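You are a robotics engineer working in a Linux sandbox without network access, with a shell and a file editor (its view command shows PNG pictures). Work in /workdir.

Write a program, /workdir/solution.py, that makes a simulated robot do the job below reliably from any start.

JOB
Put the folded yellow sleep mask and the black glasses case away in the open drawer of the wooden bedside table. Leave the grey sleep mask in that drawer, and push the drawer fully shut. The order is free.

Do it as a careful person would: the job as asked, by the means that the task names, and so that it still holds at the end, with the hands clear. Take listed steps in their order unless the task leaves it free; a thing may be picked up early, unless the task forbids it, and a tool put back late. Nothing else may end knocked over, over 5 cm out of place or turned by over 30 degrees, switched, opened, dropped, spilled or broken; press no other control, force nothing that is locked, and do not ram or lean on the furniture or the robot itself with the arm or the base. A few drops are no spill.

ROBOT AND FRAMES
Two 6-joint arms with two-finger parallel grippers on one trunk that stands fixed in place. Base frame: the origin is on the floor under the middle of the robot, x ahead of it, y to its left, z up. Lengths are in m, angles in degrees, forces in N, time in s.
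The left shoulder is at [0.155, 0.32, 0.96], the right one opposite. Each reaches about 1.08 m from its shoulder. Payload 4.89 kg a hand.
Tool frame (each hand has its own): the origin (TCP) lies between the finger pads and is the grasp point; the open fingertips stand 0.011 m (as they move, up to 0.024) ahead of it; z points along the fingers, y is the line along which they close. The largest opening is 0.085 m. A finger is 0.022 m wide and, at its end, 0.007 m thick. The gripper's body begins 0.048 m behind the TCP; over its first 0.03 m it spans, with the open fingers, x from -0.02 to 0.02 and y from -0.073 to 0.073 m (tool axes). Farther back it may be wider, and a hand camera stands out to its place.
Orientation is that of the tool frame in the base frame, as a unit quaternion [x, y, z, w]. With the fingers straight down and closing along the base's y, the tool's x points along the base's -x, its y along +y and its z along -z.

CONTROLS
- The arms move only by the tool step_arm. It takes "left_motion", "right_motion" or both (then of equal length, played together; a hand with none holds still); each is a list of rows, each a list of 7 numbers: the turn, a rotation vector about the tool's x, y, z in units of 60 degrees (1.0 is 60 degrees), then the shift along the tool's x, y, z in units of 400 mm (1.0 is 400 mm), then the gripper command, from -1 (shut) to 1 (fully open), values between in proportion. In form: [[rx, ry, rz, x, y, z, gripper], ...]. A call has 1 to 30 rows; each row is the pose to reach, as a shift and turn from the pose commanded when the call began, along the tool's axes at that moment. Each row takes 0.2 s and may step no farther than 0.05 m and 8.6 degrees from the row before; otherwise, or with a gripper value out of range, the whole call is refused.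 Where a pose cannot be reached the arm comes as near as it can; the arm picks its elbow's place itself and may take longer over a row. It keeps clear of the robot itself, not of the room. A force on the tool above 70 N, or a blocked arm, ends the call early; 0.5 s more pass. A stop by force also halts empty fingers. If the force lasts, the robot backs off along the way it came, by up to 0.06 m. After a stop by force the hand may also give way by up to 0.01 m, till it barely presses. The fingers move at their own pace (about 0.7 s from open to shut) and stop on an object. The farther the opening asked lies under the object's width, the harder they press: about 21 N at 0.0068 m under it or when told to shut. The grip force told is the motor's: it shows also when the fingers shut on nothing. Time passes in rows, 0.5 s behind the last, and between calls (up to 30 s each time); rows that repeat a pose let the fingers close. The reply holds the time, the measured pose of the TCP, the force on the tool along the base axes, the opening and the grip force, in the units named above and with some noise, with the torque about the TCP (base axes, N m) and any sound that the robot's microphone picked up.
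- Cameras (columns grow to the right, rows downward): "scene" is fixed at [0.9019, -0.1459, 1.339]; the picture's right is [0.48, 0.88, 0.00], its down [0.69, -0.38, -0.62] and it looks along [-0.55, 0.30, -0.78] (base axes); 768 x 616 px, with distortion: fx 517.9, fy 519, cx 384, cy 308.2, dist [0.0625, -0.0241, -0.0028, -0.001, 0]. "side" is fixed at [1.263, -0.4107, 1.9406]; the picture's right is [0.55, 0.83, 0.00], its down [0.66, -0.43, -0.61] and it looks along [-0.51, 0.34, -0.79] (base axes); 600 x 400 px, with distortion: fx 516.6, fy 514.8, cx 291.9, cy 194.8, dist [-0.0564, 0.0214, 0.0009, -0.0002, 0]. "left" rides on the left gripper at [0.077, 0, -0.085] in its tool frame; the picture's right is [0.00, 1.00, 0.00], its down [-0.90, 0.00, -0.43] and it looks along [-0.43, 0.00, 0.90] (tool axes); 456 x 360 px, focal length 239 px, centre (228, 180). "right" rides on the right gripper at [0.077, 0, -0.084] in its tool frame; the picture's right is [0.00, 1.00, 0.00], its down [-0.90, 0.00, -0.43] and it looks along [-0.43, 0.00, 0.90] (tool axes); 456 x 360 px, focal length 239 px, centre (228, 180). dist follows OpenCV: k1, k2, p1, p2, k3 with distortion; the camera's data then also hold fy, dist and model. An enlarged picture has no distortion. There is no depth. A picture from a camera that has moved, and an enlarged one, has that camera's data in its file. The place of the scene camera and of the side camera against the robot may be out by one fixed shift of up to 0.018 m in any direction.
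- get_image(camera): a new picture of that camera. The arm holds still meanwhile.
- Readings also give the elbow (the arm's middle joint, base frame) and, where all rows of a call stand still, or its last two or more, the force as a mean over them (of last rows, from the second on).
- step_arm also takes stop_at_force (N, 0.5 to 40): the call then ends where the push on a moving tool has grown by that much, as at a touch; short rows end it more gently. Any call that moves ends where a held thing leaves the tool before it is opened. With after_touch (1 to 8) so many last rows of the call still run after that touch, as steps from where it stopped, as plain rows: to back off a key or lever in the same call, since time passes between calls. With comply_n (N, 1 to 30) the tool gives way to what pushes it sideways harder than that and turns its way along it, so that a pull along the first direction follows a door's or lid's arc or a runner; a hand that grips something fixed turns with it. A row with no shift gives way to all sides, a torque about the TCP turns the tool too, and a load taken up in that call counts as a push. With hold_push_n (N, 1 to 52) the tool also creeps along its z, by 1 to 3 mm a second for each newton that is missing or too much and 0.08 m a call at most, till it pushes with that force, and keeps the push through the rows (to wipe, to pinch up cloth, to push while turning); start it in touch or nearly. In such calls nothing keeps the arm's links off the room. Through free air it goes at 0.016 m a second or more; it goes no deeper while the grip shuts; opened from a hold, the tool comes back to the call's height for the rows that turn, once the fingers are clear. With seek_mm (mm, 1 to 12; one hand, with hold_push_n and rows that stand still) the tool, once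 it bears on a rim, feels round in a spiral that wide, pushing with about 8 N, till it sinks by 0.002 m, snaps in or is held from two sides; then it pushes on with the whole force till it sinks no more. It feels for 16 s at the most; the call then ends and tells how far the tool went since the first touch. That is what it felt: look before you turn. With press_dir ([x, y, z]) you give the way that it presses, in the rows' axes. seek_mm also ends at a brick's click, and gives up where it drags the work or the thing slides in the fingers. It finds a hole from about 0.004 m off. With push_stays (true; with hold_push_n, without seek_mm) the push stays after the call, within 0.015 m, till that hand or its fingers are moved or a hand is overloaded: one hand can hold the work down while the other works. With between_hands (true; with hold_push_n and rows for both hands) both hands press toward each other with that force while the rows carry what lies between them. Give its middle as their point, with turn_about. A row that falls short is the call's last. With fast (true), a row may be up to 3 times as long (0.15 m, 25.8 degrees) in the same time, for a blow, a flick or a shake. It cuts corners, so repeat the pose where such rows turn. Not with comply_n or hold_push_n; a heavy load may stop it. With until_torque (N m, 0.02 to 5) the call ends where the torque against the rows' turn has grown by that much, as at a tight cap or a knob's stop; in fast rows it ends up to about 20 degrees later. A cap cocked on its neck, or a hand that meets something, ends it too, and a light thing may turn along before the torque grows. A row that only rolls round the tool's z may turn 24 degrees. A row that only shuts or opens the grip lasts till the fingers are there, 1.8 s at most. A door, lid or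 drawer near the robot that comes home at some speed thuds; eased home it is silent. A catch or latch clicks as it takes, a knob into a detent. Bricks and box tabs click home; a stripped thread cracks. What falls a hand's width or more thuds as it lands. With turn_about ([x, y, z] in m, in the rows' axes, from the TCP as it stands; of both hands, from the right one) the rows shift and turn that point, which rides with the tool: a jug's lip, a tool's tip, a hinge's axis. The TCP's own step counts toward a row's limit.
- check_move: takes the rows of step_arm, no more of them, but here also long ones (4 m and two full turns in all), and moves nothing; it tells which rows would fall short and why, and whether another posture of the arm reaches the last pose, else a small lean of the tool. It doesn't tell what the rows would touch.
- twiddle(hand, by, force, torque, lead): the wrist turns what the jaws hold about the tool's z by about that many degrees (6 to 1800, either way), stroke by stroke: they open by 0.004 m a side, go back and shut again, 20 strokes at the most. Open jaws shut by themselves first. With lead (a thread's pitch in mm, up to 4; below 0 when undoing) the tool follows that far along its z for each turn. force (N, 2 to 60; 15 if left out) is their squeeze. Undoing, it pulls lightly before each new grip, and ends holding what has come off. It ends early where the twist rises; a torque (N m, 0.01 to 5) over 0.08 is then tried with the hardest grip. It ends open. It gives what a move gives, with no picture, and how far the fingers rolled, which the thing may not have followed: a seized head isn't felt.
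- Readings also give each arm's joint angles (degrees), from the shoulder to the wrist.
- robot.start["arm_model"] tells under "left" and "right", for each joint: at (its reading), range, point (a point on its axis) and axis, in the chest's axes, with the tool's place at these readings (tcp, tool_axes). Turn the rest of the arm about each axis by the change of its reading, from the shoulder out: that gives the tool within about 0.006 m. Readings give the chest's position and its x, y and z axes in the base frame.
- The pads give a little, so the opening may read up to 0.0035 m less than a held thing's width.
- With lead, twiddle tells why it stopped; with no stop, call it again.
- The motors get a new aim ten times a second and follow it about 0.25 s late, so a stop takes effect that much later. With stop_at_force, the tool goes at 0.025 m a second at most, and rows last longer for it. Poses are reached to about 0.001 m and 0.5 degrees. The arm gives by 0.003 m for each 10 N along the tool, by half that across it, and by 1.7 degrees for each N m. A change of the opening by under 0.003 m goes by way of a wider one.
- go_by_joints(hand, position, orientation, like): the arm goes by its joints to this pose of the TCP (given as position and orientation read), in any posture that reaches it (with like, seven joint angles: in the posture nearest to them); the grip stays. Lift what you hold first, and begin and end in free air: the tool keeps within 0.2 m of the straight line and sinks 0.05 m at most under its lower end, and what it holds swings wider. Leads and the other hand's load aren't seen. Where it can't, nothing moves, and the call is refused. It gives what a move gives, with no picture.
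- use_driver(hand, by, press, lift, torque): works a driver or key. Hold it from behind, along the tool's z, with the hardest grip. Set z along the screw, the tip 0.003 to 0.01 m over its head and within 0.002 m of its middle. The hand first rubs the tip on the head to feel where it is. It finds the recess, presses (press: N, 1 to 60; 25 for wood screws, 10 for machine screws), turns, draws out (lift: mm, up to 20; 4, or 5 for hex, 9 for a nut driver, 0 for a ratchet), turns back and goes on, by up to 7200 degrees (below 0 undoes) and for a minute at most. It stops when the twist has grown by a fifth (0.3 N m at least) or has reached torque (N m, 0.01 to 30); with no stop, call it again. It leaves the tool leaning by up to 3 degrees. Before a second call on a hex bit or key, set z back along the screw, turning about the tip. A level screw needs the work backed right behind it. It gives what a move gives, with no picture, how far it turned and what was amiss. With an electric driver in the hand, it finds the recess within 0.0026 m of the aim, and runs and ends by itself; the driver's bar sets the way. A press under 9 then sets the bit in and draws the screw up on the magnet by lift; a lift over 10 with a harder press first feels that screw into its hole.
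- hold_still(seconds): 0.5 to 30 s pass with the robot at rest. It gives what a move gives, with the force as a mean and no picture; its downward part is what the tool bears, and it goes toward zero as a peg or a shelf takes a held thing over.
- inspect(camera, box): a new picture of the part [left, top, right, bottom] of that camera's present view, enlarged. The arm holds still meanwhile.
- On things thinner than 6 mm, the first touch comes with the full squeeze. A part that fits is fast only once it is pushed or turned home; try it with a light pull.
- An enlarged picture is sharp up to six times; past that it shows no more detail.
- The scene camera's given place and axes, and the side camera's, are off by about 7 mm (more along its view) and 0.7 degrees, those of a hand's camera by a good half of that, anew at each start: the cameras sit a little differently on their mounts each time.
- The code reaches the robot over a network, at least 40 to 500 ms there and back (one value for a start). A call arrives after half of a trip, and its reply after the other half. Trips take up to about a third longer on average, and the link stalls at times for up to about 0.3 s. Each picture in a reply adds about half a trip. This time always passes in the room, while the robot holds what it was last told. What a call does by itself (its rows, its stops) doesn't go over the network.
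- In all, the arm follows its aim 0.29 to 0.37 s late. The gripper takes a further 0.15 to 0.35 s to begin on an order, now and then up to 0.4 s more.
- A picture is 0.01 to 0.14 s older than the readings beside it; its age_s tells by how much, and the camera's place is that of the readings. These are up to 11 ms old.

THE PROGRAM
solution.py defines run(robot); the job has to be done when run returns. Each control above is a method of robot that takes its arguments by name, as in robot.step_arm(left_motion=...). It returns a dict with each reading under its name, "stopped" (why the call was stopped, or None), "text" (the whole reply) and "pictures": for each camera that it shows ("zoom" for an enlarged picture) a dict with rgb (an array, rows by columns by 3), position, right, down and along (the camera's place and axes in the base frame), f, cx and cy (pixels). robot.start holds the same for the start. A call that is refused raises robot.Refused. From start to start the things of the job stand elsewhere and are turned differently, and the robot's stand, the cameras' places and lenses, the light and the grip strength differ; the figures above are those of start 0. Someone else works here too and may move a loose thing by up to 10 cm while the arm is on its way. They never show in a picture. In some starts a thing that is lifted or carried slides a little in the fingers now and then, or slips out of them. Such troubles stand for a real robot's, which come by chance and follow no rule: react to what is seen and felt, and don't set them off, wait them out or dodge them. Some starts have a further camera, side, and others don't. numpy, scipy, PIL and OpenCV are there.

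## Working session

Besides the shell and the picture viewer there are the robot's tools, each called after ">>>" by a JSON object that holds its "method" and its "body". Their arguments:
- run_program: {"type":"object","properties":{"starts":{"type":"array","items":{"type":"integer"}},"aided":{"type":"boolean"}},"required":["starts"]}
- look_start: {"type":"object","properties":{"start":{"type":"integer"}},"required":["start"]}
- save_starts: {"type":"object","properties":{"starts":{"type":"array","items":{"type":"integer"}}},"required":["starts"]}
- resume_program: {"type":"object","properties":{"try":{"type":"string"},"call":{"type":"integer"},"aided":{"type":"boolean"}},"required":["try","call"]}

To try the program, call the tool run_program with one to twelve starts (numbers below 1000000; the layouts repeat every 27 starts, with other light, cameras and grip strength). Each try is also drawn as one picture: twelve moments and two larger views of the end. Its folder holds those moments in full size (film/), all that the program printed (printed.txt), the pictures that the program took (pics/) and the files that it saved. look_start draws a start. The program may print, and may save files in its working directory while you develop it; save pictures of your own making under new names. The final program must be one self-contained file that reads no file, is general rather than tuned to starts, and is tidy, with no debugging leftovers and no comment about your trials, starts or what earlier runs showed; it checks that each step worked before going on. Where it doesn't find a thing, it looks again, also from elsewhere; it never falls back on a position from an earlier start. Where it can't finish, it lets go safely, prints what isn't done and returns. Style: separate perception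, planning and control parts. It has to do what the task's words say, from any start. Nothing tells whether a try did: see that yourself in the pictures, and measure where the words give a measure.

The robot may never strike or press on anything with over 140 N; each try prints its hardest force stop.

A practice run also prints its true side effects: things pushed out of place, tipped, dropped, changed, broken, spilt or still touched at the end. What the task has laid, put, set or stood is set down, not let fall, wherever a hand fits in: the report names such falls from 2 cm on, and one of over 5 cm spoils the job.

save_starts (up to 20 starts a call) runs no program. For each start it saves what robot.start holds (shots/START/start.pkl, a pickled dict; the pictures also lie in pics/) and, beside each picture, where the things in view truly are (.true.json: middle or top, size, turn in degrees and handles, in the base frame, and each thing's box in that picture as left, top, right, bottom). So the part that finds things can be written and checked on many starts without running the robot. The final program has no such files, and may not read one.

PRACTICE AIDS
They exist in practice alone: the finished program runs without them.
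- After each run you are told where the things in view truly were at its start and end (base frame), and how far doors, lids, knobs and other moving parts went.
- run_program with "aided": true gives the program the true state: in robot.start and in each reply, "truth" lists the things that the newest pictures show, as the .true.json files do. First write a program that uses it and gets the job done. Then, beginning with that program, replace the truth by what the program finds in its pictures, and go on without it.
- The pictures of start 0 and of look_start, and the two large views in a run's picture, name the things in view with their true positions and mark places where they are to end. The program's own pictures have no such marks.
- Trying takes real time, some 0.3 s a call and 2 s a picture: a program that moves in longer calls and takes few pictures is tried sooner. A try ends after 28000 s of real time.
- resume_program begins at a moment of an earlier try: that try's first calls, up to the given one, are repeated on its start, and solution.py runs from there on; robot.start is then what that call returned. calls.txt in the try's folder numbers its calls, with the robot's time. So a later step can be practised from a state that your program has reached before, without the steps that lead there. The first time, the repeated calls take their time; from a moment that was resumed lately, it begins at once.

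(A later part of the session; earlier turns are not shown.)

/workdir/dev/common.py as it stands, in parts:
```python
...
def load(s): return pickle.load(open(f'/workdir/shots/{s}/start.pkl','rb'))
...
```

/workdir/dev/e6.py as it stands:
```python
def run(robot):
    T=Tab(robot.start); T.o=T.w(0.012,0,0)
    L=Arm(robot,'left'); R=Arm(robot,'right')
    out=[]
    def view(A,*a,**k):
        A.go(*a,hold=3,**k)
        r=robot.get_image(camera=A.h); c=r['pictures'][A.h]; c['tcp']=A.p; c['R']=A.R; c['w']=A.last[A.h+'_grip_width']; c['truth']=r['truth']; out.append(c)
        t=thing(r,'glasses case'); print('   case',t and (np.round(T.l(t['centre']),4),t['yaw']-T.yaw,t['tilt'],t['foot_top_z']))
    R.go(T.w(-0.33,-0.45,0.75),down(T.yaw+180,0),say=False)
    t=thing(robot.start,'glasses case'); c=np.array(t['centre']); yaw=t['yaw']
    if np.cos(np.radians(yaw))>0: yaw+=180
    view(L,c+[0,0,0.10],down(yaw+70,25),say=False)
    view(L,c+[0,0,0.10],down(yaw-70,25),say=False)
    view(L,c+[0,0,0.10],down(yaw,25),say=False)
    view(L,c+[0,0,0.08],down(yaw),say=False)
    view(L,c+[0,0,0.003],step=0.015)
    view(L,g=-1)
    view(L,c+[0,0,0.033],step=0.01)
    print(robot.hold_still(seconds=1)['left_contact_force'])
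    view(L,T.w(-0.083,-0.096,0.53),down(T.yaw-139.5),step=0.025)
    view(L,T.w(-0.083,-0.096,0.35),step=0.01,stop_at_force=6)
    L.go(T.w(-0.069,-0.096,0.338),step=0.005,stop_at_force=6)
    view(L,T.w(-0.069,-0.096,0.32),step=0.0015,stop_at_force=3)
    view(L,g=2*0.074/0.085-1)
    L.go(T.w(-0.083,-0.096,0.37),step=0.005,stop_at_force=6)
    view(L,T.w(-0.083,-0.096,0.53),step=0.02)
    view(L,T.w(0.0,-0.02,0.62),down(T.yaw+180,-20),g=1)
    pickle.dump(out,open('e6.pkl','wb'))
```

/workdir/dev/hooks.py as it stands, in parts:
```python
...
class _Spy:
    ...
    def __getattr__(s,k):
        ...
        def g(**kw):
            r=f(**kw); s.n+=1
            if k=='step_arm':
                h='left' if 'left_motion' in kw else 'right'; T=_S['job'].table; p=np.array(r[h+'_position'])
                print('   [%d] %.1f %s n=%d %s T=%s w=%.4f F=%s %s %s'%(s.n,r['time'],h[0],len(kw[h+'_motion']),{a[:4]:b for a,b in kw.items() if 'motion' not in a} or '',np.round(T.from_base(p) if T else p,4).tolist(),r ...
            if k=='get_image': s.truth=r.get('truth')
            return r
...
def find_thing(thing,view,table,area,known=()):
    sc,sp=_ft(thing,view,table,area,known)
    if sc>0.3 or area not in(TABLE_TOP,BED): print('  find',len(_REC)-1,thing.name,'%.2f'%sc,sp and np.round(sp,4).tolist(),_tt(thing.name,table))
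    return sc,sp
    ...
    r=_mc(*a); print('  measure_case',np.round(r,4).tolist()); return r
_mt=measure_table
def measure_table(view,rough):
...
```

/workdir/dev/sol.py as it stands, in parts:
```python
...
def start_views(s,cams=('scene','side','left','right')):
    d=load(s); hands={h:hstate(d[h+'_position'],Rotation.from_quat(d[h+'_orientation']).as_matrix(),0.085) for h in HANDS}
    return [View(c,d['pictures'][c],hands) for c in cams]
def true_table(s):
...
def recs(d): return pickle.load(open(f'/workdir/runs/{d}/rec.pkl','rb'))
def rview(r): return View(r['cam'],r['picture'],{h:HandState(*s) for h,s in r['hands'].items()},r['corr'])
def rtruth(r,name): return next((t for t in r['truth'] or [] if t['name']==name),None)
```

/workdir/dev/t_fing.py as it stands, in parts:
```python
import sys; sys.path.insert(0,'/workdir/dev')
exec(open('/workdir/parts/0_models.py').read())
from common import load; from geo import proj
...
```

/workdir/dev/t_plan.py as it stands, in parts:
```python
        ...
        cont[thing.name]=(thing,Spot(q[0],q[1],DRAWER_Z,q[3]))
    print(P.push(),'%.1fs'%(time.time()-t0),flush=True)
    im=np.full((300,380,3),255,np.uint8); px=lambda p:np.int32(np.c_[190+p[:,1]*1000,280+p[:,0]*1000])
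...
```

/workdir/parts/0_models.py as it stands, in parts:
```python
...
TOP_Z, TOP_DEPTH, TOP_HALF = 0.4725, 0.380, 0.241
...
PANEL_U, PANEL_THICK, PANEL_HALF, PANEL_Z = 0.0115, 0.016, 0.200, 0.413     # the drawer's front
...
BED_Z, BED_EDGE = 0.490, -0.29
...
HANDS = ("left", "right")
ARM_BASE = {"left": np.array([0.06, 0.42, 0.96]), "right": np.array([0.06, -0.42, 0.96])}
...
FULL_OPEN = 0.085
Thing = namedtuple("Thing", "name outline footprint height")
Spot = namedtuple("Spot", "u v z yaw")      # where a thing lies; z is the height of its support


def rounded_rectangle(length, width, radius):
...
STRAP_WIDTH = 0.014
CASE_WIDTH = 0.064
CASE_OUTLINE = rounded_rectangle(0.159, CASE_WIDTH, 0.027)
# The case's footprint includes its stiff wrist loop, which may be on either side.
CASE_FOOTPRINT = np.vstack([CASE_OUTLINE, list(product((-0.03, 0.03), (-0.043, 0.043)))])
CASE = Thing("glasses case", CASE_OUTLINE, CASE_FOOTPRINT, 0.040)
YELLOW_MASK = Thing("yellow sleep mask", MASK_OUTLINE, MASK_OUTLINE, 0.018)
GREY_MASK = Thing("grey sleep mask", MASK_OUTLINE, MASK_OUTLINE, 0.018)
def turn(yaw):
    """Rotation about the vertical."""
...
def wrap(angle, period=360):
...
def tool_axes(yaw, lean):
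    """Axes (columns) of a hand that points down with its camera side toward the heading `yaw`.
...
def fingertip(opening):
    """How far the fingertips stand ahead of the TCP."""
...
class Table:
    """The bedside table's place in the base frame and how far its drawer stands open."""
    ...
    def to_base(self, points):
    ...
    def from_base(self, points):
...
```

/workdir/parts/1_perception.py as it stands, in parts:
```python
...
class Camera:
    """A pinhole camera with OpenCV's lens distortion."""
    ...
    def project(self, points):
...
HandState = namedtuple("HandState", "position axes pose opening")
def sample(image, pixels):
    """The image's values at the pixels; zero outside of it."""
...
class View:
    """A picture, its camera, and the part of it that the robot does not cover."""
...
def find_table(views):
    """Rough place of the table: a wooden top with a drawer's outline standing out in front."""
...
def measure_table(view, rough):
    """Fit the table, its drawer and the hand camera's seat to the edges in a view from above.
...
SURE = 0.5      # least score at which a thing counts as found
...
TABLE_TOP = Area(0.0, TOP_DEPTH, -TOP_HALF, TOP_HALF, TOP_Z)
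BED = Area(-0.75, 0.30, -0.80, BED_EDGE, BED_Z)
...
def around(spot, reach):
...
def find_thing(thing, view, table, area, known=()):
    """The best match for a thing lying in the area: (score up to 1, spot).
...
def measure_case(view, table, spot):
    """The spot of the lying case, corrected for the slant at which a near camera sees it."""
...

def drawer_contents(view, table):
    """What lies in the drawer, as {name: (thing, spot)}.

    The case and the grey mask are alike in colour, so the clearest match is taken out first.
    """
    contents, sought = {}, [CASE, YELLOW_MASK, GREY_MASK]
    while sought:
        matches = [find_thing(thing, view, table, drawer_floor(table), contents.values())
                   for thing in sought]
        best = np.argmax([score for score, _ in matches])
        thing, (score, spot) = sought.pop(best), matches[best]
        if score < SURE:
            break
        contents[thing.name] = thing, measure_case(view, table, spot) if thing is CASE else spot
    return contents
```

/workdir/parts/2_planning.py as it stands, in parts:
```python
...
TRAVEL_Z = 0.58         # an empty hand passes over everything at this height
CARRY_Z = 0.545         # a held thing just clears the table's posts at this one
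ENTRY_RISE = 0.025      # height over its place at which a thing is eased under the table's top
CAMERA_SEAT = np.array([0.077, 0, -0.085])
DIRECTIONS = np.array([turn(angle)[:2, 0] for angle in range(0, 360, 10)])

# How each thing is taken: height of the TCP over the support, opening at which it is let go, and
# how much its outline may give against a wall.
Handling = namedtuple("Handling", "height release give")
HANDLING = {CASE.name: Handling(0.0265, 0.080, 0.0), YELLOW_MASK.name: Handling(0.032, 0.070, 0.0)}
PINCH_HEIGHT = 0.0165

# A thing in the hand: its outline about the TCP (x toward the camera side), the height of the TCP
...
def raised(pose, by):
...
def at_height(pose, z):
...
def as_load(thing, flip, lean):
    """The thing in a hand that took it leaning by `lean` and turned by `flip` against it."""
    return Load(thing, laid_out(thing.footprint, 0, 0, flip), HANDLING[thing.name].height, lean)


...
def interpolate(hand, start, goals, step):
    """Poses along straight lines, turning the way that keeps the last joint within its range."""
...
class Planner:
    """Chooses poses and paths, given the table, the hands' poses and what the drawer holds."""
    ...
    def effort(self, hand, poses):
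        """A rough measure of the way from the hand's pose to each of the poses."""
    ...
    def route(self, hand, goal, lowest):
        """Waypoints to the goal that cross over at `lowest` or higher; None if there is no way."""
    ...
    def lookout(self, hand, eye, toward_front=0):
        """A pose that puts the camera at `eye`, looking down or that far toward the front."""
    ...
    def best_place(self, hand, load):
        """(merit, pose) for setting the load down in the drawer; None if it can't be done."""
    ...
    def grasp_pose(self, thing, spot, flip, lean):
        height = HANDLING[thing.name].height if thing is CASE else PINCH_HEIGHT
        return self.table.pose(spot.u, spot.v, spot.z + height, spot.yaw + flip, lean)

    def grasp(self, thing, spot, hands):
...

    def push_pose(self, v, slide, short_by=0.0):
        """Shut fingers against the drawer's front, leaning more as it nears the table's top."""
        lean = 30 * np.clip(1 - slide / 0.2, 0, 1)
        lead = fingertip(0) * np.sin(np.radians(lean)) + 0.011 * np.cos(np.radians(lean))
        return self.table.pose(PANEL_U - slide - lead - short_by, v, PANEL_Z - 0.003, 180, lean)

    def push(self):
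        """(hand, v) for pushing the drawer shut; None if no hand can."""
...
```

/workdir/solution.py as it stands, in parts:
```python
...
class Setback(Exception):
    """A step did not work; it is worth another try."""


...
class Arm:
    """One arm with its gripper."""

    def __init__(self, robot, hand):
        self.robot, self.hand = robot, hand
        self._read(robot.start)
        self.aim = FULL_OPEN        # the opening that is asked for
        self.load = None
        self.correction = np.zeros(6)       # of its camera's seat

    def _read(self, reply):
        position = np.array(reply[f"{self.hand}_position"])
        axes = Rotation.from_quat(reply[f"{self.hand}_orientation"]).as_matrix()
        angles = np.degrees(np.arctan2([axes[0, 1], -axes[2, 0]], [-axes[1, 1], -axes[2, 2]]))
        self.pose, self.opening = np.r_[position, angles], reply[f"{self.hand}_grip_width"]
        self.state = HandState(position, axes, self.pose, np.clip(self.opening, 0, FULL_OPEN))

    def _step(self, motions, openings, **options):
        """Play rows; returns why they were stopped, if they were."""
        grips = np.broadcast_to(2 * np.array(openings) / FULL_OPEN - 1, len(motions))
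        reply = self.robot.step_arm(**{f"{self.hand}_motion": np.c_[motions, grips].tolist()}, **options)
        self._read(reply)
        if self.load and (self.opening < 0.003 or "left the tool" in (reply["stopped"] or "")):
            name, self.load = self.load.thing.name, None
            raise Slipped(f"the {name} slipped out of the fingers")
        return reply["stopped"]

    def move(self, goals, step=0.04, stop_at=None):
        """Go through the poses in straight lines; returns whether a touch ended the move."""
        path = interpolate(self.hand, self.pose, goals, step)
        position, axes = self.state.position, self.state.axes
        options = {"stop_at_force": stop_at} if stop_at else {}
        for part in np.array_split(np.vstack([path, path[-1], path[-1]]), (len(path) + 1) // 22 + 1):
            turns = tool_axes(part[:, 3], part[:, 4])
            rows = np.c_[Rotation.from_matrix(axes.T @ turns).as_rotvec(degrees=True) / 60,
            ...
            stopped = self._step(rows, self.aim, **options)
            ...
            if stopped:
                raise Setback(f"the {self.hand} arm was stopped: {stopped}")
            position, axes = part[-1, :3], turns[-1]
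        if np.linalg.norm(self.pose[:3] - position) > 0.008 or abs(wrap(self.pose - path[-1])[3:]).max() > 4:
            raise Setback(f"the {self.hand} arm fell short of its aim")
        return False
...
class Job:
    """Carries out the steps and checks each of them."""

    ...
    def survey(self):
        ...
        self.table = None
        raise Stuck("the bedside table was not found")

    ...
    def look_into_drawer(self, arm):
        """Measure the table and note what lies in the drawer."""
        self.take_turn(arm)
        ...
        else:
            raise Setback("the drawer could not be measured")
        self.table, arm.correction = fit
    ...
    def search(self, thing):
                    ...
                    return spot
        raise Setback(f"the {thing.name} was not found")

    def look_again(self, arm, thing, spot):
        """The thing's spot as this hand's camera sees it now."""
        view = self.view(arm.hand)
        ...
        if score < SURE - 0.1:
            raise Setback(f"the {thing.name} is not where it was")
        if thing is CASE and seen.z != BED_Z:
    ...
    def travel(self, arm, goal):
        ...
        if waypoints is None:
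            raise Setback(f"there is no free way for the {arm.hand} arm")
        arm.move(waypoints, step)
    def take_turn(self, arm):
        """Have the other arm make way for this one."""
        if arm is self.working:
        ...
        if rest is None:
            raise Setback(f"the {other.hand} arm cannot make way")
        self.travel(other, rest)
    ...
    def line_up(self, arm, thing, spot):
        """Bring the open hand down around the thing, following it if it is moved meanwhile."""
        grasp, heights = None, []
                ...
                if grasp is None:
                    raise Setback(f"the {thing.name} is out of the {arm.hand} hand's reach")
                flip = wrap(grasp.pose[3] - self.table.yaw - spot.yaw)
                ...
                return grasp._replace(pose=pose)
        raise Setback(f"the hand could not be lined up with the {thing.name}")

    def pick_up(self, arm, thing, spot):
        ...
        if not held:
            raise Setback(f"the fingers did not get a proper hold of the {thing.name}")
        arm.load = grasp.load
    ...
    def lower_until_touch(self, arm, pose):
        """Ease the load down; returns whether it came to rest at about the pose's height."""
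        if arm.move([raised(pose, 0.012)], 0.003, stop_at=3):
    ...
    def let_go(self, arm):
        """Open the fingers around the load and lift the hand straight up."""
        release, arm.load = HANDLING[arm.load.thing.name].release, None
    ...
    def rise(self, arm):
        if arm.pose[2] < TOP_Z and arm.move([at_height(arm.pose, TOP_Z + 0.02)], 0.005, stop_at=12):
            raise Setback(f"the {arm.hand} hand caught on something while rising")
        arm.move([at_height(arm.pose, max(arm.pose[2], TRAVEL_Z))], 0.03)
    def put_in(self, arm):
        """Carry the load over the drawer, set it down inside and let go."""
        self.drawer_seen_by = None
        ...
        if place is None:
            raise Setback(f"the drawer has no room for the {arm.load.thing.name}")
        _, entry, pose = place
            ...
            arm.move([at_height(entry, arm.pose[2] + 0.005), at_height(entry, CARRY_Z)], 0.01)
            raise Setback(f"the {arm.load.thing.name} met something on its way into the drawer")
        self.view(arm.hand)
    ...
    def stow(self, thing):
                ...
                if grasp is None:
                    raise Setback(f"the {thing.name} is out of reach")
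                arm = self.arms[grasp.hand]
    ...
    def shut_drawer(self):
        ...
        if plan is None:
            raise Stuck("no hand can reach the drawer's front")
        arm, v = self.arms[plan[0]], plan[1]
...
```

View /workdir/dev/m1.png

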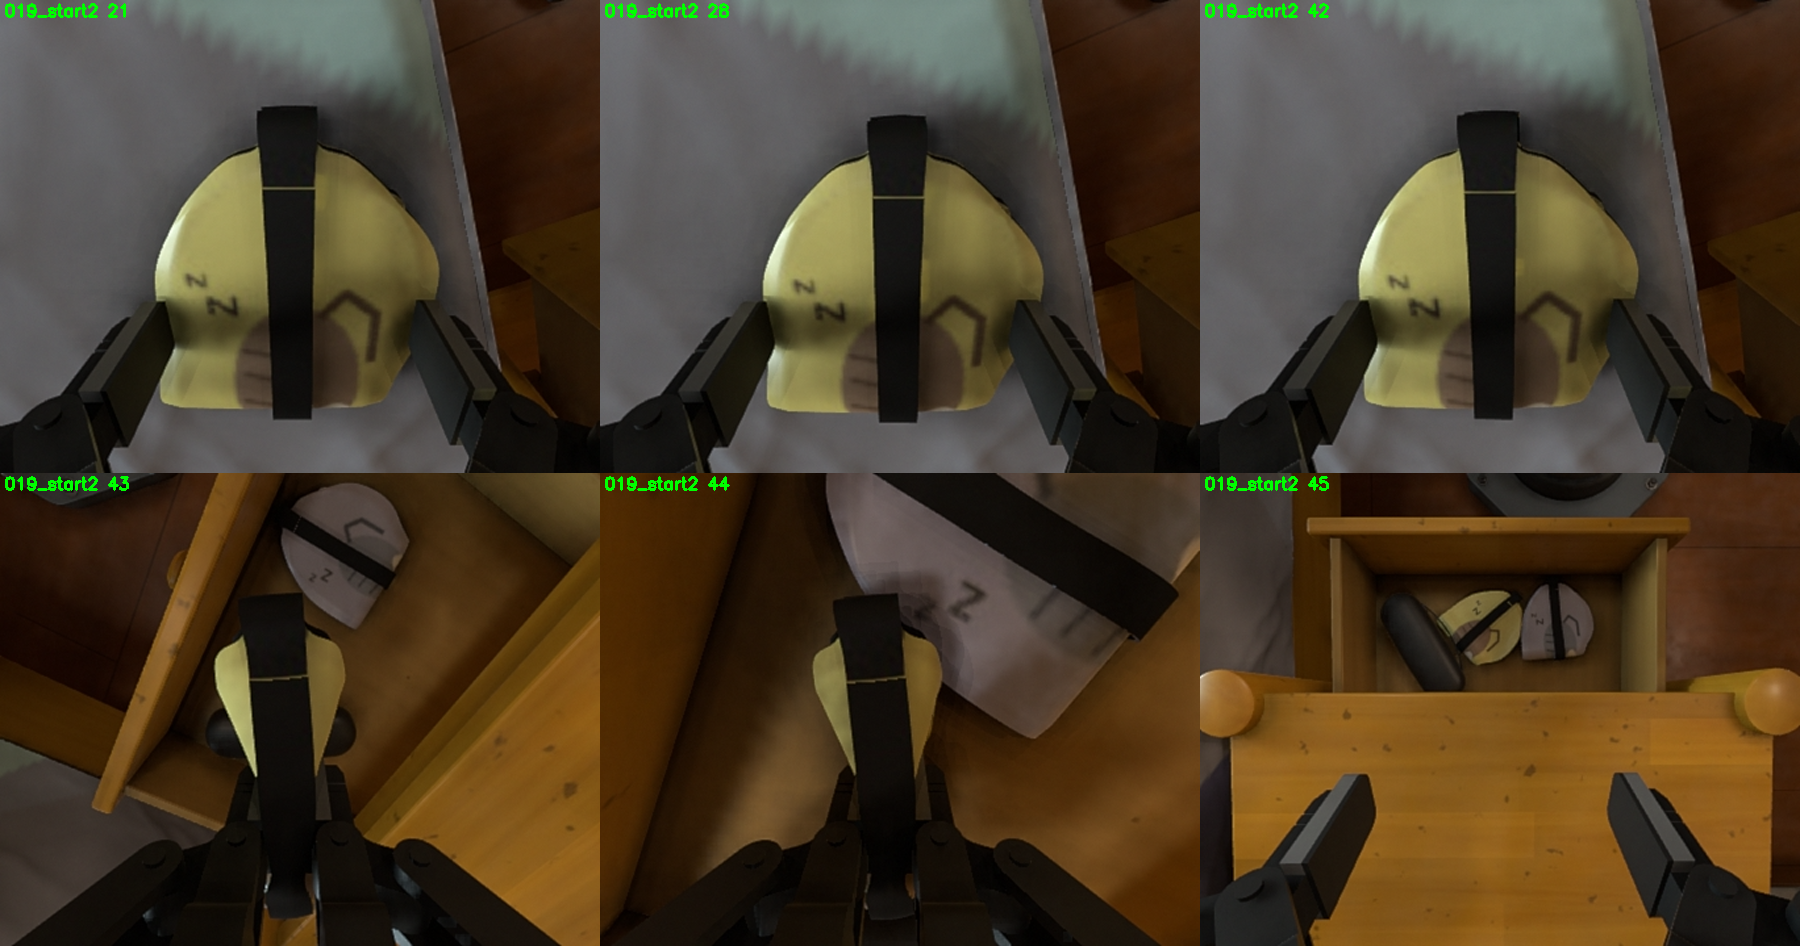

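```bash
cd /workdir && python3 - <<'E'
def sub(f,a,b,n=1):
    s=open(f).read(); assert s.count(a)>=1,(f,a); open(f,'w').write(s.replace(a,b) if n==0 else s.replace(a,b,n))
M,P,L,C=['parts/'+x for x in('0_models.py','1_perception.py','2_planning.py','3_control.py')]
sub(M,'''Spot = namedtuple("Spot", "u v z yaw")      # where a thing lies; z is the height of its support
''','''# Where a thing lies: z is the height of its support, and the middle of its width is `aside` to the
# left of its origin.
Spot = namedtuple("Spot", "u v z yaw aside", defaults=[0.0])
''')
sub(M,'''CASE_WIDTH = 0.064
CASE_OUTLINE = rounded_rectangle(0.159, CASE_WIDTH, 0.027)
# The case's footprint includes its stiff wrist loop, which may be on either side.
CASE_FOOTPRINT = np.vstack([CASE_OUTLINE, list(product((-0.03, 0.03), (-0.043, 0.043)))])
''','''CASE_WIDTH = 0.064
CASE_OUTLINE = rounded_rectangle(0.159, CASE_WIDTH, 0.027)
# A stiff wrist loop stands out from one side of the case; its footprint allows for either side.
CASE_LOOP = np.array([[x, 0.0415 - 3.6 * x * x] for x in np.linspace(-0.03, 0.03, 15)])
CASE_FOOTPRINT = np.vstack([CASE_OUTLINE, CASE_LOOP, -CASE_LOOP])
''')
sub(P,'''def drawer_contents(view, table):''','''def loop_side(view, table, spot):
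    """+1 if the case's wrist loop is on its left, -1 if on its right, 0 if it does not show."""
    contrasts = []
    for side in (1, -1):
        lines = np.array([np.c_[side * (CASE_LOOP + [0, shift]), np.full(len(CASE_LOOP), 0.02)]
                          for shift in np.arange(-0.006, 0.0075, 0.001)])
        pixels = view.camera.project(table.to_base(lines @ turn(spot.yaw).T + spot[:3]))
        light = sample(view.log_rgb, pixels)[..., 0]
        dip = np.minimum(light[:-6], light[6:]) - light[3:-3]
        contrasts.append((dip * sample(view.free, pixels[3:-3])).mean(1).max())
    left, right = contrasts
    return np.sign(left - right) if abs(left - right) > 0.1 else 0


def drawer_contents(view, table):''')
sub(L,'''ENTRY_RISE = 0.025      # height over its place at which a thing is eased under the table's top
''','''WIDE_OPEN = 0.262       # with the drawer this far out, all three things fit side by side
PUSH, PULL = 1, -1
''')
sub(L,'''# How each thing is taken: height of the TCP over the support, opening at which it is let go, and
# how much its outline may give against a wall.
Handling = namedtuple("Handling", "height release give")
HANDLING = {CASE.name: Handling(0.0265, 0.080, 0.0), YELLOW_MASK.name: Handling(0.032, 0.070, 0.0)}
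PINCH_HEIGHT = 0.0165
''','''# Height of the TCP over the support when a thing is taken and when it is set down, and the opening
# at which it is let go.
Handling = namedtuple("Handling", "take set_down release")
HANDLING = {CASE.name: Handling(0.0265, 0.0265, 0.080),
            YELLOW_MASK.name: Handling(0.0165, 0.032, 0.070)}
''')
sub(L,"HANDLING[thing.name].height, lean)","HANDLING[thing.name].set_down, lean)")
sub(L,'''        height = HANDLING[thing.name].height if thing is CASE else PINCH_HEIGHT
        return self.table.pose(spot.u, spot.v, spot.z + height, spot.yaw + flip, lean)
''','''        tcp = spot[:3] + turn(spot.yaw) @ [0, spot.aside, HANDLING[thing.name].take]
        return self.table.pose(*tcp, spot.yaw + flip, lean)
''')
s=open(L).read(); a=s.index('    def push_pose(')
s=s[:a]+'''    def front_pose(self, way, v, slide, short_by=0.0):
        """Shut fingers against the drawer's front, outside to PUSH and inside to PULL.

        The hand leans away from the robot's trunk at first and from the table's top at the end.
        """
        lean = np.interp(slide, [0, 0.18, WIDE_OPEN], [30, 0, -15])
        lead = (0.011 * np.cos(np.radians(lean))
                + max(0, way * fingertip(0) * np.sin(np.radians(lean))))
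        face = PANEL_U - slide + (PANEL_THICK if way == PULL else 0)
        return self.table.pose(face - way * (lead + short_by), v, PANEL_Z - 0.003, 180, lean)

    def stroke(self, way, end):
        """(hand, v) for moving the drawer until it stands out by `end`; None if no hand can."""
        options = []
        for hand, v in product(HANDS, (-0.12, -0.06, 0.06, 0.12)):
            start = self.front_pose(way, v, self.table.slide, 0.02)
            poses = [at_height(start, TRAVEL_Z), start]
            poses += [self.front_pose(way, v, s) for s in np.linspace(self.table.slide, end, 8)]
            leeway = self.leeway(hand, poses, False).min()
            if leeway > 0:
                worth = min(leeway, 0.02) - 0.02 * abs(v) - 0.02 * self.effort(hand, start)[0]
                options.append((worth, hand, v))
        return max(options)[1:] if options else None
'''
open(L,'w').write(s)
E
cat > parts/3_control.py <<'E'

# ======================================================================================
# Control
# ======================================================================================

class Setback(Exception):
    """A step did not work; it is worth another try."""


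class Arm:
    """One arm with its gripper."""

    def __init__(self, robot, hand):
        self.robot, self.hand = robot, hand
        self._read(robot.start)
        self.aim = FULL_OPEN            # the opening that is asked for
        self.load = None                # what it holds
        self.taken_at = None            # the pose in which it took that
        self.correction = np.zeros(6)   # of its camera's seat

    def _read(self, reply):
        position = np.array(reply[f"{self.hand}_position"])
        axes = Rotation.from_quat(reply[f"{self.hand}_orientation"]).as_matrix()
        angles = np.degrees(np.arctan2([axes[0, 1], -axes[2, 0]], [-axes[1, 1], -axes[2, 2]]))
        self.pose = np.r_[position, angles]
        self.opening = np.clip(reply[f"{self.hand}_grip_width"], 0, FULL_OPEN)
        self.state = HandState(position, axes, self.pose, self.opening)

    def _step(self, motions, openings, **options):
        """Play rows; returns why they were stopped, if they were."""
        grips = np.broadcast_to(2 * np.array(openings) / FULL_OPEN - 1, len(motions))
        options[f"{self.hand}_motion"] = np.c_[motions, grips].tolist()
        try:
            reply = self.robot.step_arm(**options)
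        except self.robot.Refused as refusal:
            raise Setback(f"a move of the {self.hand} arm was refused: {refusal}") from refusal
        self._read(reply)
        if self.load and (self.opening < 0.003 or "left the tool" in (reply["stopped"] or "")):
            name, self.load = self.load.thing.name, None
            raise Setback(f"the {name} slipped out of the fingers")
        return reply["stopped"]

    def move(self, goals, step=0.04, stop_at=None):
        """Go through the poses in straight lines; returns whether a touch ended the move."""
        path = interpolate(self.hand, self.pose, goals, step)
        path = np.vstack([path, path[-1], path[-1]])
        position, axes = self.state.position, self.state.axes
        options = {"stop_at_force": stop_at} if stop_at else {}
        for part in np.array_split(path, (len(path) - 1) // 22 + 1):
            turns = tool_axes(part[:, 3], part[:, 4])
            rows = np.c_[Rotation.from_matrix(axes.T @ turns).as_rotvec(degrees=True) / 60,
                         (part[:, :3] - position) @ axes / 0.4]
            stopped = self._step(rows, self.aim, **options)
            if stopped and stop_at:
                return True
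            if stopped:
                raise Setback(f"the {self.hand} arm was stopped: {stopped}")
            position, axes = part[-1, :3], turns[-1]
        miss = self.pose - path[-1]
        if np.linalg.norm(miss[:3]) > 0.008 or abs(wrap(miss[3:])).max() > 4:
            raise Setback(f"the {self.hand} arm fell short of its aim")
        return False

    def set_opening(self, opening, step=FULL_OPEN):
        """Open or shut the fingers, by about `step` in each row."""
        rows = max(1, int(abs(opening - self.opening) / step))
        openings = np.r_[np.linspace(self.opening, opening, rows + 1)[1:], [opening] * 3]
        self.aim = opening
        self._step(np.zeros((len(openings), 6)), openings)

    def open_fully(self):
        """The fingers ignore very small orders, so from nearly open they first draw in a little."""
        if self.aim == FULL_OPEN and self.opening > FULL_OPEN - 0.001:
            return
        if self.opening > FULL_OPEN - 0.004:
            self.set_opening(FULL_OPEN - 0.01)
        self.set_opening(FULL_OPEN)

    def pinch(self):
        """Shut the fingers while their tips slide lightly over cloth.

        The call is cut short whenever a tip loses touch for a moment; it then goes on from there.
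        """
        self.aim = 0
        for _ in range(10):
            openings = np.r_[[self.opening] * 3, np.arange(self.opening - 0.0042, 0, -0.0042), [0] * 4]
            if not self._step(np.zeros((len(openings), 6)), openings, hold_push_n=4):
                return


class Job:
    """Carries out the steps and checks each of them."""

    PATIENCE = 12       # how many setbacks it takes to give up

    def __init__(self, robot):
        self.robot = robot
        self.arms = {hand: Arm(robot, hand) for hand in HANDS}
        self.working = None         # the arm for which the other has made way
        self.table = None
        self.contents = {}          # name: (thing, spot) of what was last seen in the drawer
        self.drawer_seen_by = None  # the arm whose look into the drawer still holds
        self.shut = False

    @property
    def planner(self):
        poses = {hand: arm.pose for hand, arm in self.arms.items()}
        return Planner(self.table, poses, self.contents)

    # ---- Looking -----------------------------------------------------------------------

    def view(self, camera):
        picture = self.robot.get_image(camera=camera)["pictures"][camera]
        correction = self.arms[camera].correction if camera in HANDS else np.zeros(6)
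        states = {hand: arm.state for hand, arm in self.arms.items()}
        return View(camera, picture, states, correction)

    def all_views(self):
        return [self.view(camera) for camera in self.robot.start["pictures"]]

    def survey(self):
        """Find the table; if it is not plain to see, draw the hands up and back for a new look."""
        table, score = find_table(self.all_views())
        if score > 0.6:
            self.table = table
            return
        for hand, arm in self.arms.items():
            inward = ARM_BASE[hand][:2] - arm.pose[:2]
            inward *= max(0, 1 - 0.4 / np.linalg.norm(inward)) / 2
            arm.move([at_height(arm.pose + [*inward, 0, 0, 0], min(arm.pose[2] + 0.1, 0.9))])
        raise Setback("the bedside table was not found")

    def look_from(self, arm, eye, toward_front=0):
        pose = self.planner.lookout(arm.hand, np.array(eye), toward_front)
        if pose is None:
            return None
        self.travel(arm, pose)
        arm.open_fully()
        return self.view(arm.hand)

    def look_into_drawer(self, arm):
        """Measure the table and note what lies in the drawer."""
        self.take_turn(arm)
        for behind, v, z in ((0.18, 0, 0.77), (0.17, -0.06, 0.73), (0.17, 0.06, 0.8), (0.13, 0, 0.85)):
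            view = self.look_from(arm, (self.table.front + behind, v, z), 12)
            fit = view and (measure_table(view, self.table)
                            or measure_table(view, find_table([view])[0]))
            if fit:
                break
        else:
            raise Setback("the drawer could not be measured")
        self.table, arm.correction = fit
        view.camera = Camera(view.picture, arm.correction)
        self.contents = drawer_contents(view, self.table)
        self.drawer_seen_by = arm

    def search(self, thing):
        """Where the thing lies, or None if it turns out to be in the drawer."""
        def best_in(views):
            matches = [(*find_thing(thing, view, self.table, area), view)
                       for view in views for area in (TABLE_TOP, BED)]
            sure = [(score + 0.3 * bool(view.hand), spot) for score, spot, view in matches
                    if score > SURE]
            return max(sure)[1] if sure else None

        spot = best_in(self.all_views())
        if spot:
            return spot
        for arm in sorted(self.arms.values(), key=lambda arm: arm is not self.working):
            self.look_into_drawer(arm)
            if thing.name in self.contents:
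                return None
            for u, v in ((0.18, 0), (-0.3, -0.42), (0.0, -0.45), (-0.55, -0.5)):
                view = self.look_from(arm, (u, v, 0.85))
                spot = view and best_in([view])
                if spot:
                    return spot
        raise Setback(f"the {thing.name} was not found")

    def look_again(self, arm, thing, spot):
        """The thing's spot as this hand's camera sees it now."""
        view = self.view(arm.hand)
        score, seen = find_thing(thing, view, self.table, around(spot, 0.12))
        if score < SURE - 0.1:
            raise Setback(f"the {thing.name} is not where it was")
        if thing is not CASE:
            return seen._replace(yaw=spot.yaw + wrap(seen.yaw - spot.yaw))
        if seen.z != BED_Z:
            seen = measure_case(view, self.table, seen)
        seen = seen._replace(yaw=spot.yaw + wrap(seen.yaw - spot.yaw, 180))
        return seen._replace(aside=0.005 * loop_side(view, self.table, seen) or spot.aside)

    # ---- Moving ------------------------------------------------------------------------

    def travel(self, arm, goal):
        lowest, step = (CARRY_Z, 0.025) if arm.load else (TRAVEL_Z, 0.04)
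        waypoints = self.planner.route(arm.hand, goal, lowest)
        if waypoints is None:
            raise Setback(f"there is no free way for the {arm.hand} arm")
        arm.move(waypoints, step)

    def take_turn(self, arm):
        """Have the other arm make way for this one."""
        if arm is self.working:
            return
        other = self.arms[HANDS[1 - HANDS.index(arm.hand)]]
        rest = self.planner.rest(other.hand)
        if rest is None:
            raise Setback(f"the {other.hand} arm cannot make way")
        self.travel(other, rest)
        self.working = arm

    def rise(self, arm):
        if arm.pose[2] < TOP_Z and arm.move([at_height(arm.pose, TOP_Z + 0.02)], 0.005, stop_at=12):
            raise Setback(f"the {arm.hand} hand caught on something while rising")
        arm.move([at_height(arm.pose, max(arm.pose[2], TRAVEL_Z))], 0.03)

    # ---- Putting things away -----------------------------------------------------------

    def line_up(self, arm, thing, spot):
        """Bring the open hand down around the thing, following it if it is moved meanwhile."""
        grasp, heights = None, []
        for _ in range(12):
            if not heights:
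                grasp, heights = self.planner.grasp(thing, spot, [arm.hand]), [0.09, 0.04, 0]
                if grasp is None:
                    raise Setback(f"the {thing.name} is out of the {arm.hand} hand's reach")
                flip = wrap(grasp.pose[3] - self.table.yaw - spot.yaw)
            pose = self.planner.grasp_pose(thing, spot, flip, grasp.load.lean)
            height, seated = heights.pop(0), True
            if height:
                self.travel(arm, raised(pose, height))
            elif thing is CASE:
                arm.move([raised(pose, 0.04)])
                seated = not arm.move([pose], 0.003, stop_at=4)
            else:
                arm.move([raised(pose, 0.04), raised(pose, 0.016)], 0.01)
                seated = arm.move([raised(pose, -0.014)], 0.002, stop_at=3)
                seated = seated and arm.pose[2] < pose[2] + 0.01
            before, spot = spot, self.look_again(arm, thing, spot)
            allowed = 0.03 if height > 0.05 else 0.008
            if (not seated or np.hypot(spot.u - before.u, spot.v - before.v) > allowed
                    or abs(spot.yaw - before.yaw) > 12):
                arm.move([at_height(arm.pose, pose[2] + 0.09)], 0.02)
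                heights = []
            elif not heights:
                return grasp._replace(pose=pose)
        raise Setback(f"the hand could not be lined up with the {thing.name}")

    def pick_up(self, arm, thing, spot):
        grasp = self.line_up(arm, thing, spot)
        if thing is CASE:
            arm.set_opening(0.05, 0.005)
            arm.set_opening(0)
            held = -0.008 < arm.opening - CASE_WIDTH < 0.012
        else:
            arm.pinch()
            held = 0.003 < arm.opening < 0.03
        if not held:
            raise Setback(f"the fingers did not get a proper hold of the {thing.name}")
        arm.load, arm.taken_at = grasp.load, arm.pose
        arm.move([at_height(arm.pose, max(CARRY_Z, grasp.pose[2] + 0.045))], 0.01)
        self.view(arm.hand)

    def lower(self, arm, pose):
        """Ease the load down; returns whether it came to rest at about the pose's height."""
        if arm.move([raised(pose, 0.012)], 0.005, stop_at=4):
            return arm.pose[2] < pose[2] + 0.022
        arm.move([raised(pose, -0.004)], 0.0015, stop_at=3)
        return True

    def let_go(self, arm):
        """Open the fingers around the load and lift the hand straight up."""
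        release, arm.load = HANDLING[arm.load.thing.name].release, None
        arm.set_opening(release, 0.008)
        self.rise(arm)

    def put_in(self, arm):
        """Carry the load over the drawer, set it down inside and let go."""
        self.drawer_seen_by = None
        place = self.planner.best_place(arm.hand, arm.load)
        if place is None:
            raise Setback(f"the drawer has no room for the {arm.load.thing.name}")
        _, pose = place
        self.travel(arm, at_height(pose, CARRY_Z))
        self.view(arm.hand)
        if not self.lower(arm, pose):
            raise Setback(f"the {arm.load.thing.name} met something on its way into the drawer")
        self.view(arm.hand)
        self.let_go(arm)

    def stow(self, thing):
        spot = self.search(thing)
        if spot is None:
            return
        grasp = self.planner.grasp(thing, spot, HANDS)
        if grasp is None:
            raise Setback(f"the {thing.name} is out of reach")
        arm = self.arms[grasp.hand]
        if self.drawer_seen_by is not arm:
            self.look_into_drawer(arm)
        self.pick_up(arm, thing, spot)
        self.put_in(arm)
        self.look_into_drawer(arm)
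        if thing.name not in self.contents:
            raise Setback(f"the {thing.name} is not seen in the drawer")

    # ---- Working the drawer ------------------------------------------------------------

    def reach_for_front(self, way, end):
        """Bring shut fingers down beside the drawer's front; returns the arm and their v."""
        plan = self.planner.stroke(way, end)
        if plan is None:
            raise Setback("no hand can reach the drawer's front")
        arm, v = self.arms[plan[0]], plan[1]
        if self.drawer_seen_by is not arm:
            self.look_into_drawer(arm)
        start = self.planner.front_pose(way, v, self.table.slide, 0.02)
        arm.set_opening(0)
        self.travel(arm, raised(start, 0.05))
        self.drawer_seen_by = None
        if arm.move([start], 0.005, stop_at=5):
            raise Setback("the fingers met something at the drawer's front")
        return arm, v

    def open_wider(self):
        arm, v = self.reach_for_front(PULL, WIDE_OPEN)
        arm.move([self.planner.front_pose(PULL, v, WIDE_OPEN)], 0.003, stop_at=12)
        self.back_off(arm, PULL)
        self.look_into_drawer(arm)
        if self.table.slide < WIDE_OPEN - 0.01:
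            raise Setback("the drawer did not come out")

    def shut_drawer(self):
        arm, v = self.reach_for_front(PUSH, 0)
        planner = self.planner
        path = [planner.front_pose(PUSH, v, s) for s in np.linspace(self.table.slide, 0.015, 8)]
        blocked = (arm.move(path, 0.005, stop_at=20)
                   or arm.move([planner.front_pose(PUSH, v, -0.012)], 0.001, stop_at=10))
        short_by = (planner.front_pose(PUSH, v, 0) - arm.pose)[:3] @ turn(self.table.yaw)[:, 0]
        self.back_off(arm, PUSH)
        self.shut = blocked and short_by < 0.006
        if not self.shut:
            raise Setback("the drawer did not go fully shut")

    def back_off(self, arm, way):
        away = arm.pose - way * np.r_[0.03 * turn(self.table.yaw)[:, 0], 0, 0]
        arm.move([away, at_height(away, TRAVEL_Z)], 0.02)

    # ---- The job as a whole ------------------------------------------------------------

    def missing(self):
        return [thing for thing in (CASE, YELLOW_MASK) if thing.name not in self.contents]

    def next_step(self):
        if self.table is None:
            self.survey()
        elif self.working and not self.drawer_seen_by:
            self.look_into_drawer(self.working)
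        elif not self.missing():
            self.shut_drawer()
        elif self.table.slide < WIDE_OPEN - 0.01:
            self.open_wider()
        else:
            self.stow(self.missing()[0])

    def recover(self):
        """Put any load back where it was taken and bring the hand, open, to a free height."""
        arm = self.working
        if arm is None:
            return
        if arm.load:
            self.rise(arm)
            self.travel(arm, raised(arm.taken_at, 0.05))
            self.lower(arm, arm.taken_at)
            self.let_go(arm)
        if arm.pose[2] > TOP_Z:
            arm.set_opening(FULL_OPEN, 0.01)
        self.rise(arm)

    def carry_out(self):
        setbacks, recovered = 0, True
        while not self.shut and setbacks < self.PATIENCE:
            try:
                if not recovered:
                    self.recover()
                    recovered = True
                self.next_step()
            except Setback as setback:
                print(f"Setback: {setback}.")
                setbacks, recovered = setbacks + 1, False


def run(robot):
    job = Job(robot)
    job.carry_out()
    for thing in job.missing():
        print(f"Not done: the {thing.name} is not in the drawer.")
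    if not job.shut:
        print("Not done: the drawer is not shut.")
E
python3 - <<'E'
s=open('/workdir/dev/hooks.py').read()
s=s.replace("_mt=measure_table","_ls=loop_side\ndef loop_side(*a):\n    r=_ls(*a); print('  loop',r); return r\n_mt=measure_table")
s=s.replace("    if sc>0.3 or area not in(TABLE_TOP,BED): print","    if sc>0.35: print")
s=s.replace("(r['stopped'] or '')[:70]","(r['stopped'] or '').replace('the force on the tool changed by as much as was asked','touch')[:200 if 'left the' in (r['stopped'] or '') else 50]")
open('/workdir/dev/hooks.py','w').write(s)
s=open('/workdir/dev/t_plan.py').read().replace("P.push()","P.stroke(PUSH,0),Planner(true_table(s),poses,cont).stroke(PULL,WIDE_OPEN)")
open('/workdir/dev/t_plan.py','w').write(s)
E
python3 dev/t_plan.py "[12,6]" 0.262; cat > dev/t_loop2.py <<'E'
from sol import *
for d in ('019_start2','019_start4','019_start5','019_start6'):
    for i,r in enumerate(recs(d)):
        if r['caller']!='look_again' or i>12: continue
        t=rtruth(r,'glasses case'); v=rview(r); T=Table(*r['table']); p=T.from_base(t['centre'])
        print(d,i,[loop_side(v,T,Spot(p[0]+e,p[1]+e,TOP_Z,t['yaw']-T.yaw+f)) for e,f in ((0,0),(0.002,180),(-0.002,2))])
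E
python3 dev/t_loop2.py; dev/build.sh
```

```text
--- 12 table 0.414 0.337 45 case [0.223 0.011] 121.0
left rest [  0.533  -0.503   0.88  170.      0.   ] look [-180.  -24.] grasp [121.   0.] [0.07] routes 3 3 place -0.0644 [ -0.156  -0.09    0.334 126.      0.   ] [0.026]
left rest [  0.533  -0.503   0.88  170.      0.   ] look [-180.  -24.] grasp [-22.   0.] [0.065] routes 3 3 place -0.0079 [  -0.08    -0.03     0.339 -138.       0.   ] [0.022]
('left', -0.12) ('left', -0.06) 2.8s
--- 6 table 0.682 0.096 0 case [ 0.2   -0.106] -123.0
right rest [  0.511   0.584   0.88  200.      0.   ] look [150.    -22.392] grasp [ 57. -15.] [0.017] routes 3 3 place -0.0683 [ -0.148  -0.1     0.334 -36.    -15.   ] [0.027]
right rest [  0.511   0.584   0.88  200.      0.   ] look [0. 0.] grasp [-22.   0.] [0.015] routes 3 3 place -0.0080 [ -0.08   -0.015   0.339 138.      0.   ] [0.02]
('right', -0.06) ('right', 0.06) 3.0s
019_start2 9 [np.float32(-1.0), np.float32(1.0), np.float32(-1.0)]
019_start2 10 [np.float32(-1.0), np.float32(1.0), np.float32(-1.0)]
019_start2 11 [np.float32(-1.0), np.float32(1.0), np.float32(-1.0)]
019_start4 9 [np.float32(-1.0), np.float32(1.0), np.float32(-1.0)]
019_start4 10 [np.float32(-1.0), np.float32(1.0), np.float32(-1.0)]
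019_start4 11 [0, np.float32(1.0), 0]
019_start5 9 [np.float32(-1.0), np.float32(1.0), np.float32(-1.0)]
019_start5 10 [np.float32(-1.0), np.float32(1.0), np.float32(-1.0)]
019_start5 11 [np.float32(-1.0), np.float32(1.0), np.float32(-1.0)]
019_start6 9 [np.float32(-1.0), np.float32(1.0), np.float32(-1.0)]
019_start6 10 [np.float32(-1.0), np.float32(1.0), np.float32(-1.0)]
019_start6 11 [np.float32(-1.0), np.float32(1.0), np.float32(-1.0)]
019_start6 12 [np.float32(-1.0), np.float32(1.0), np.float32(-1.0)]
1327 solution.py
```

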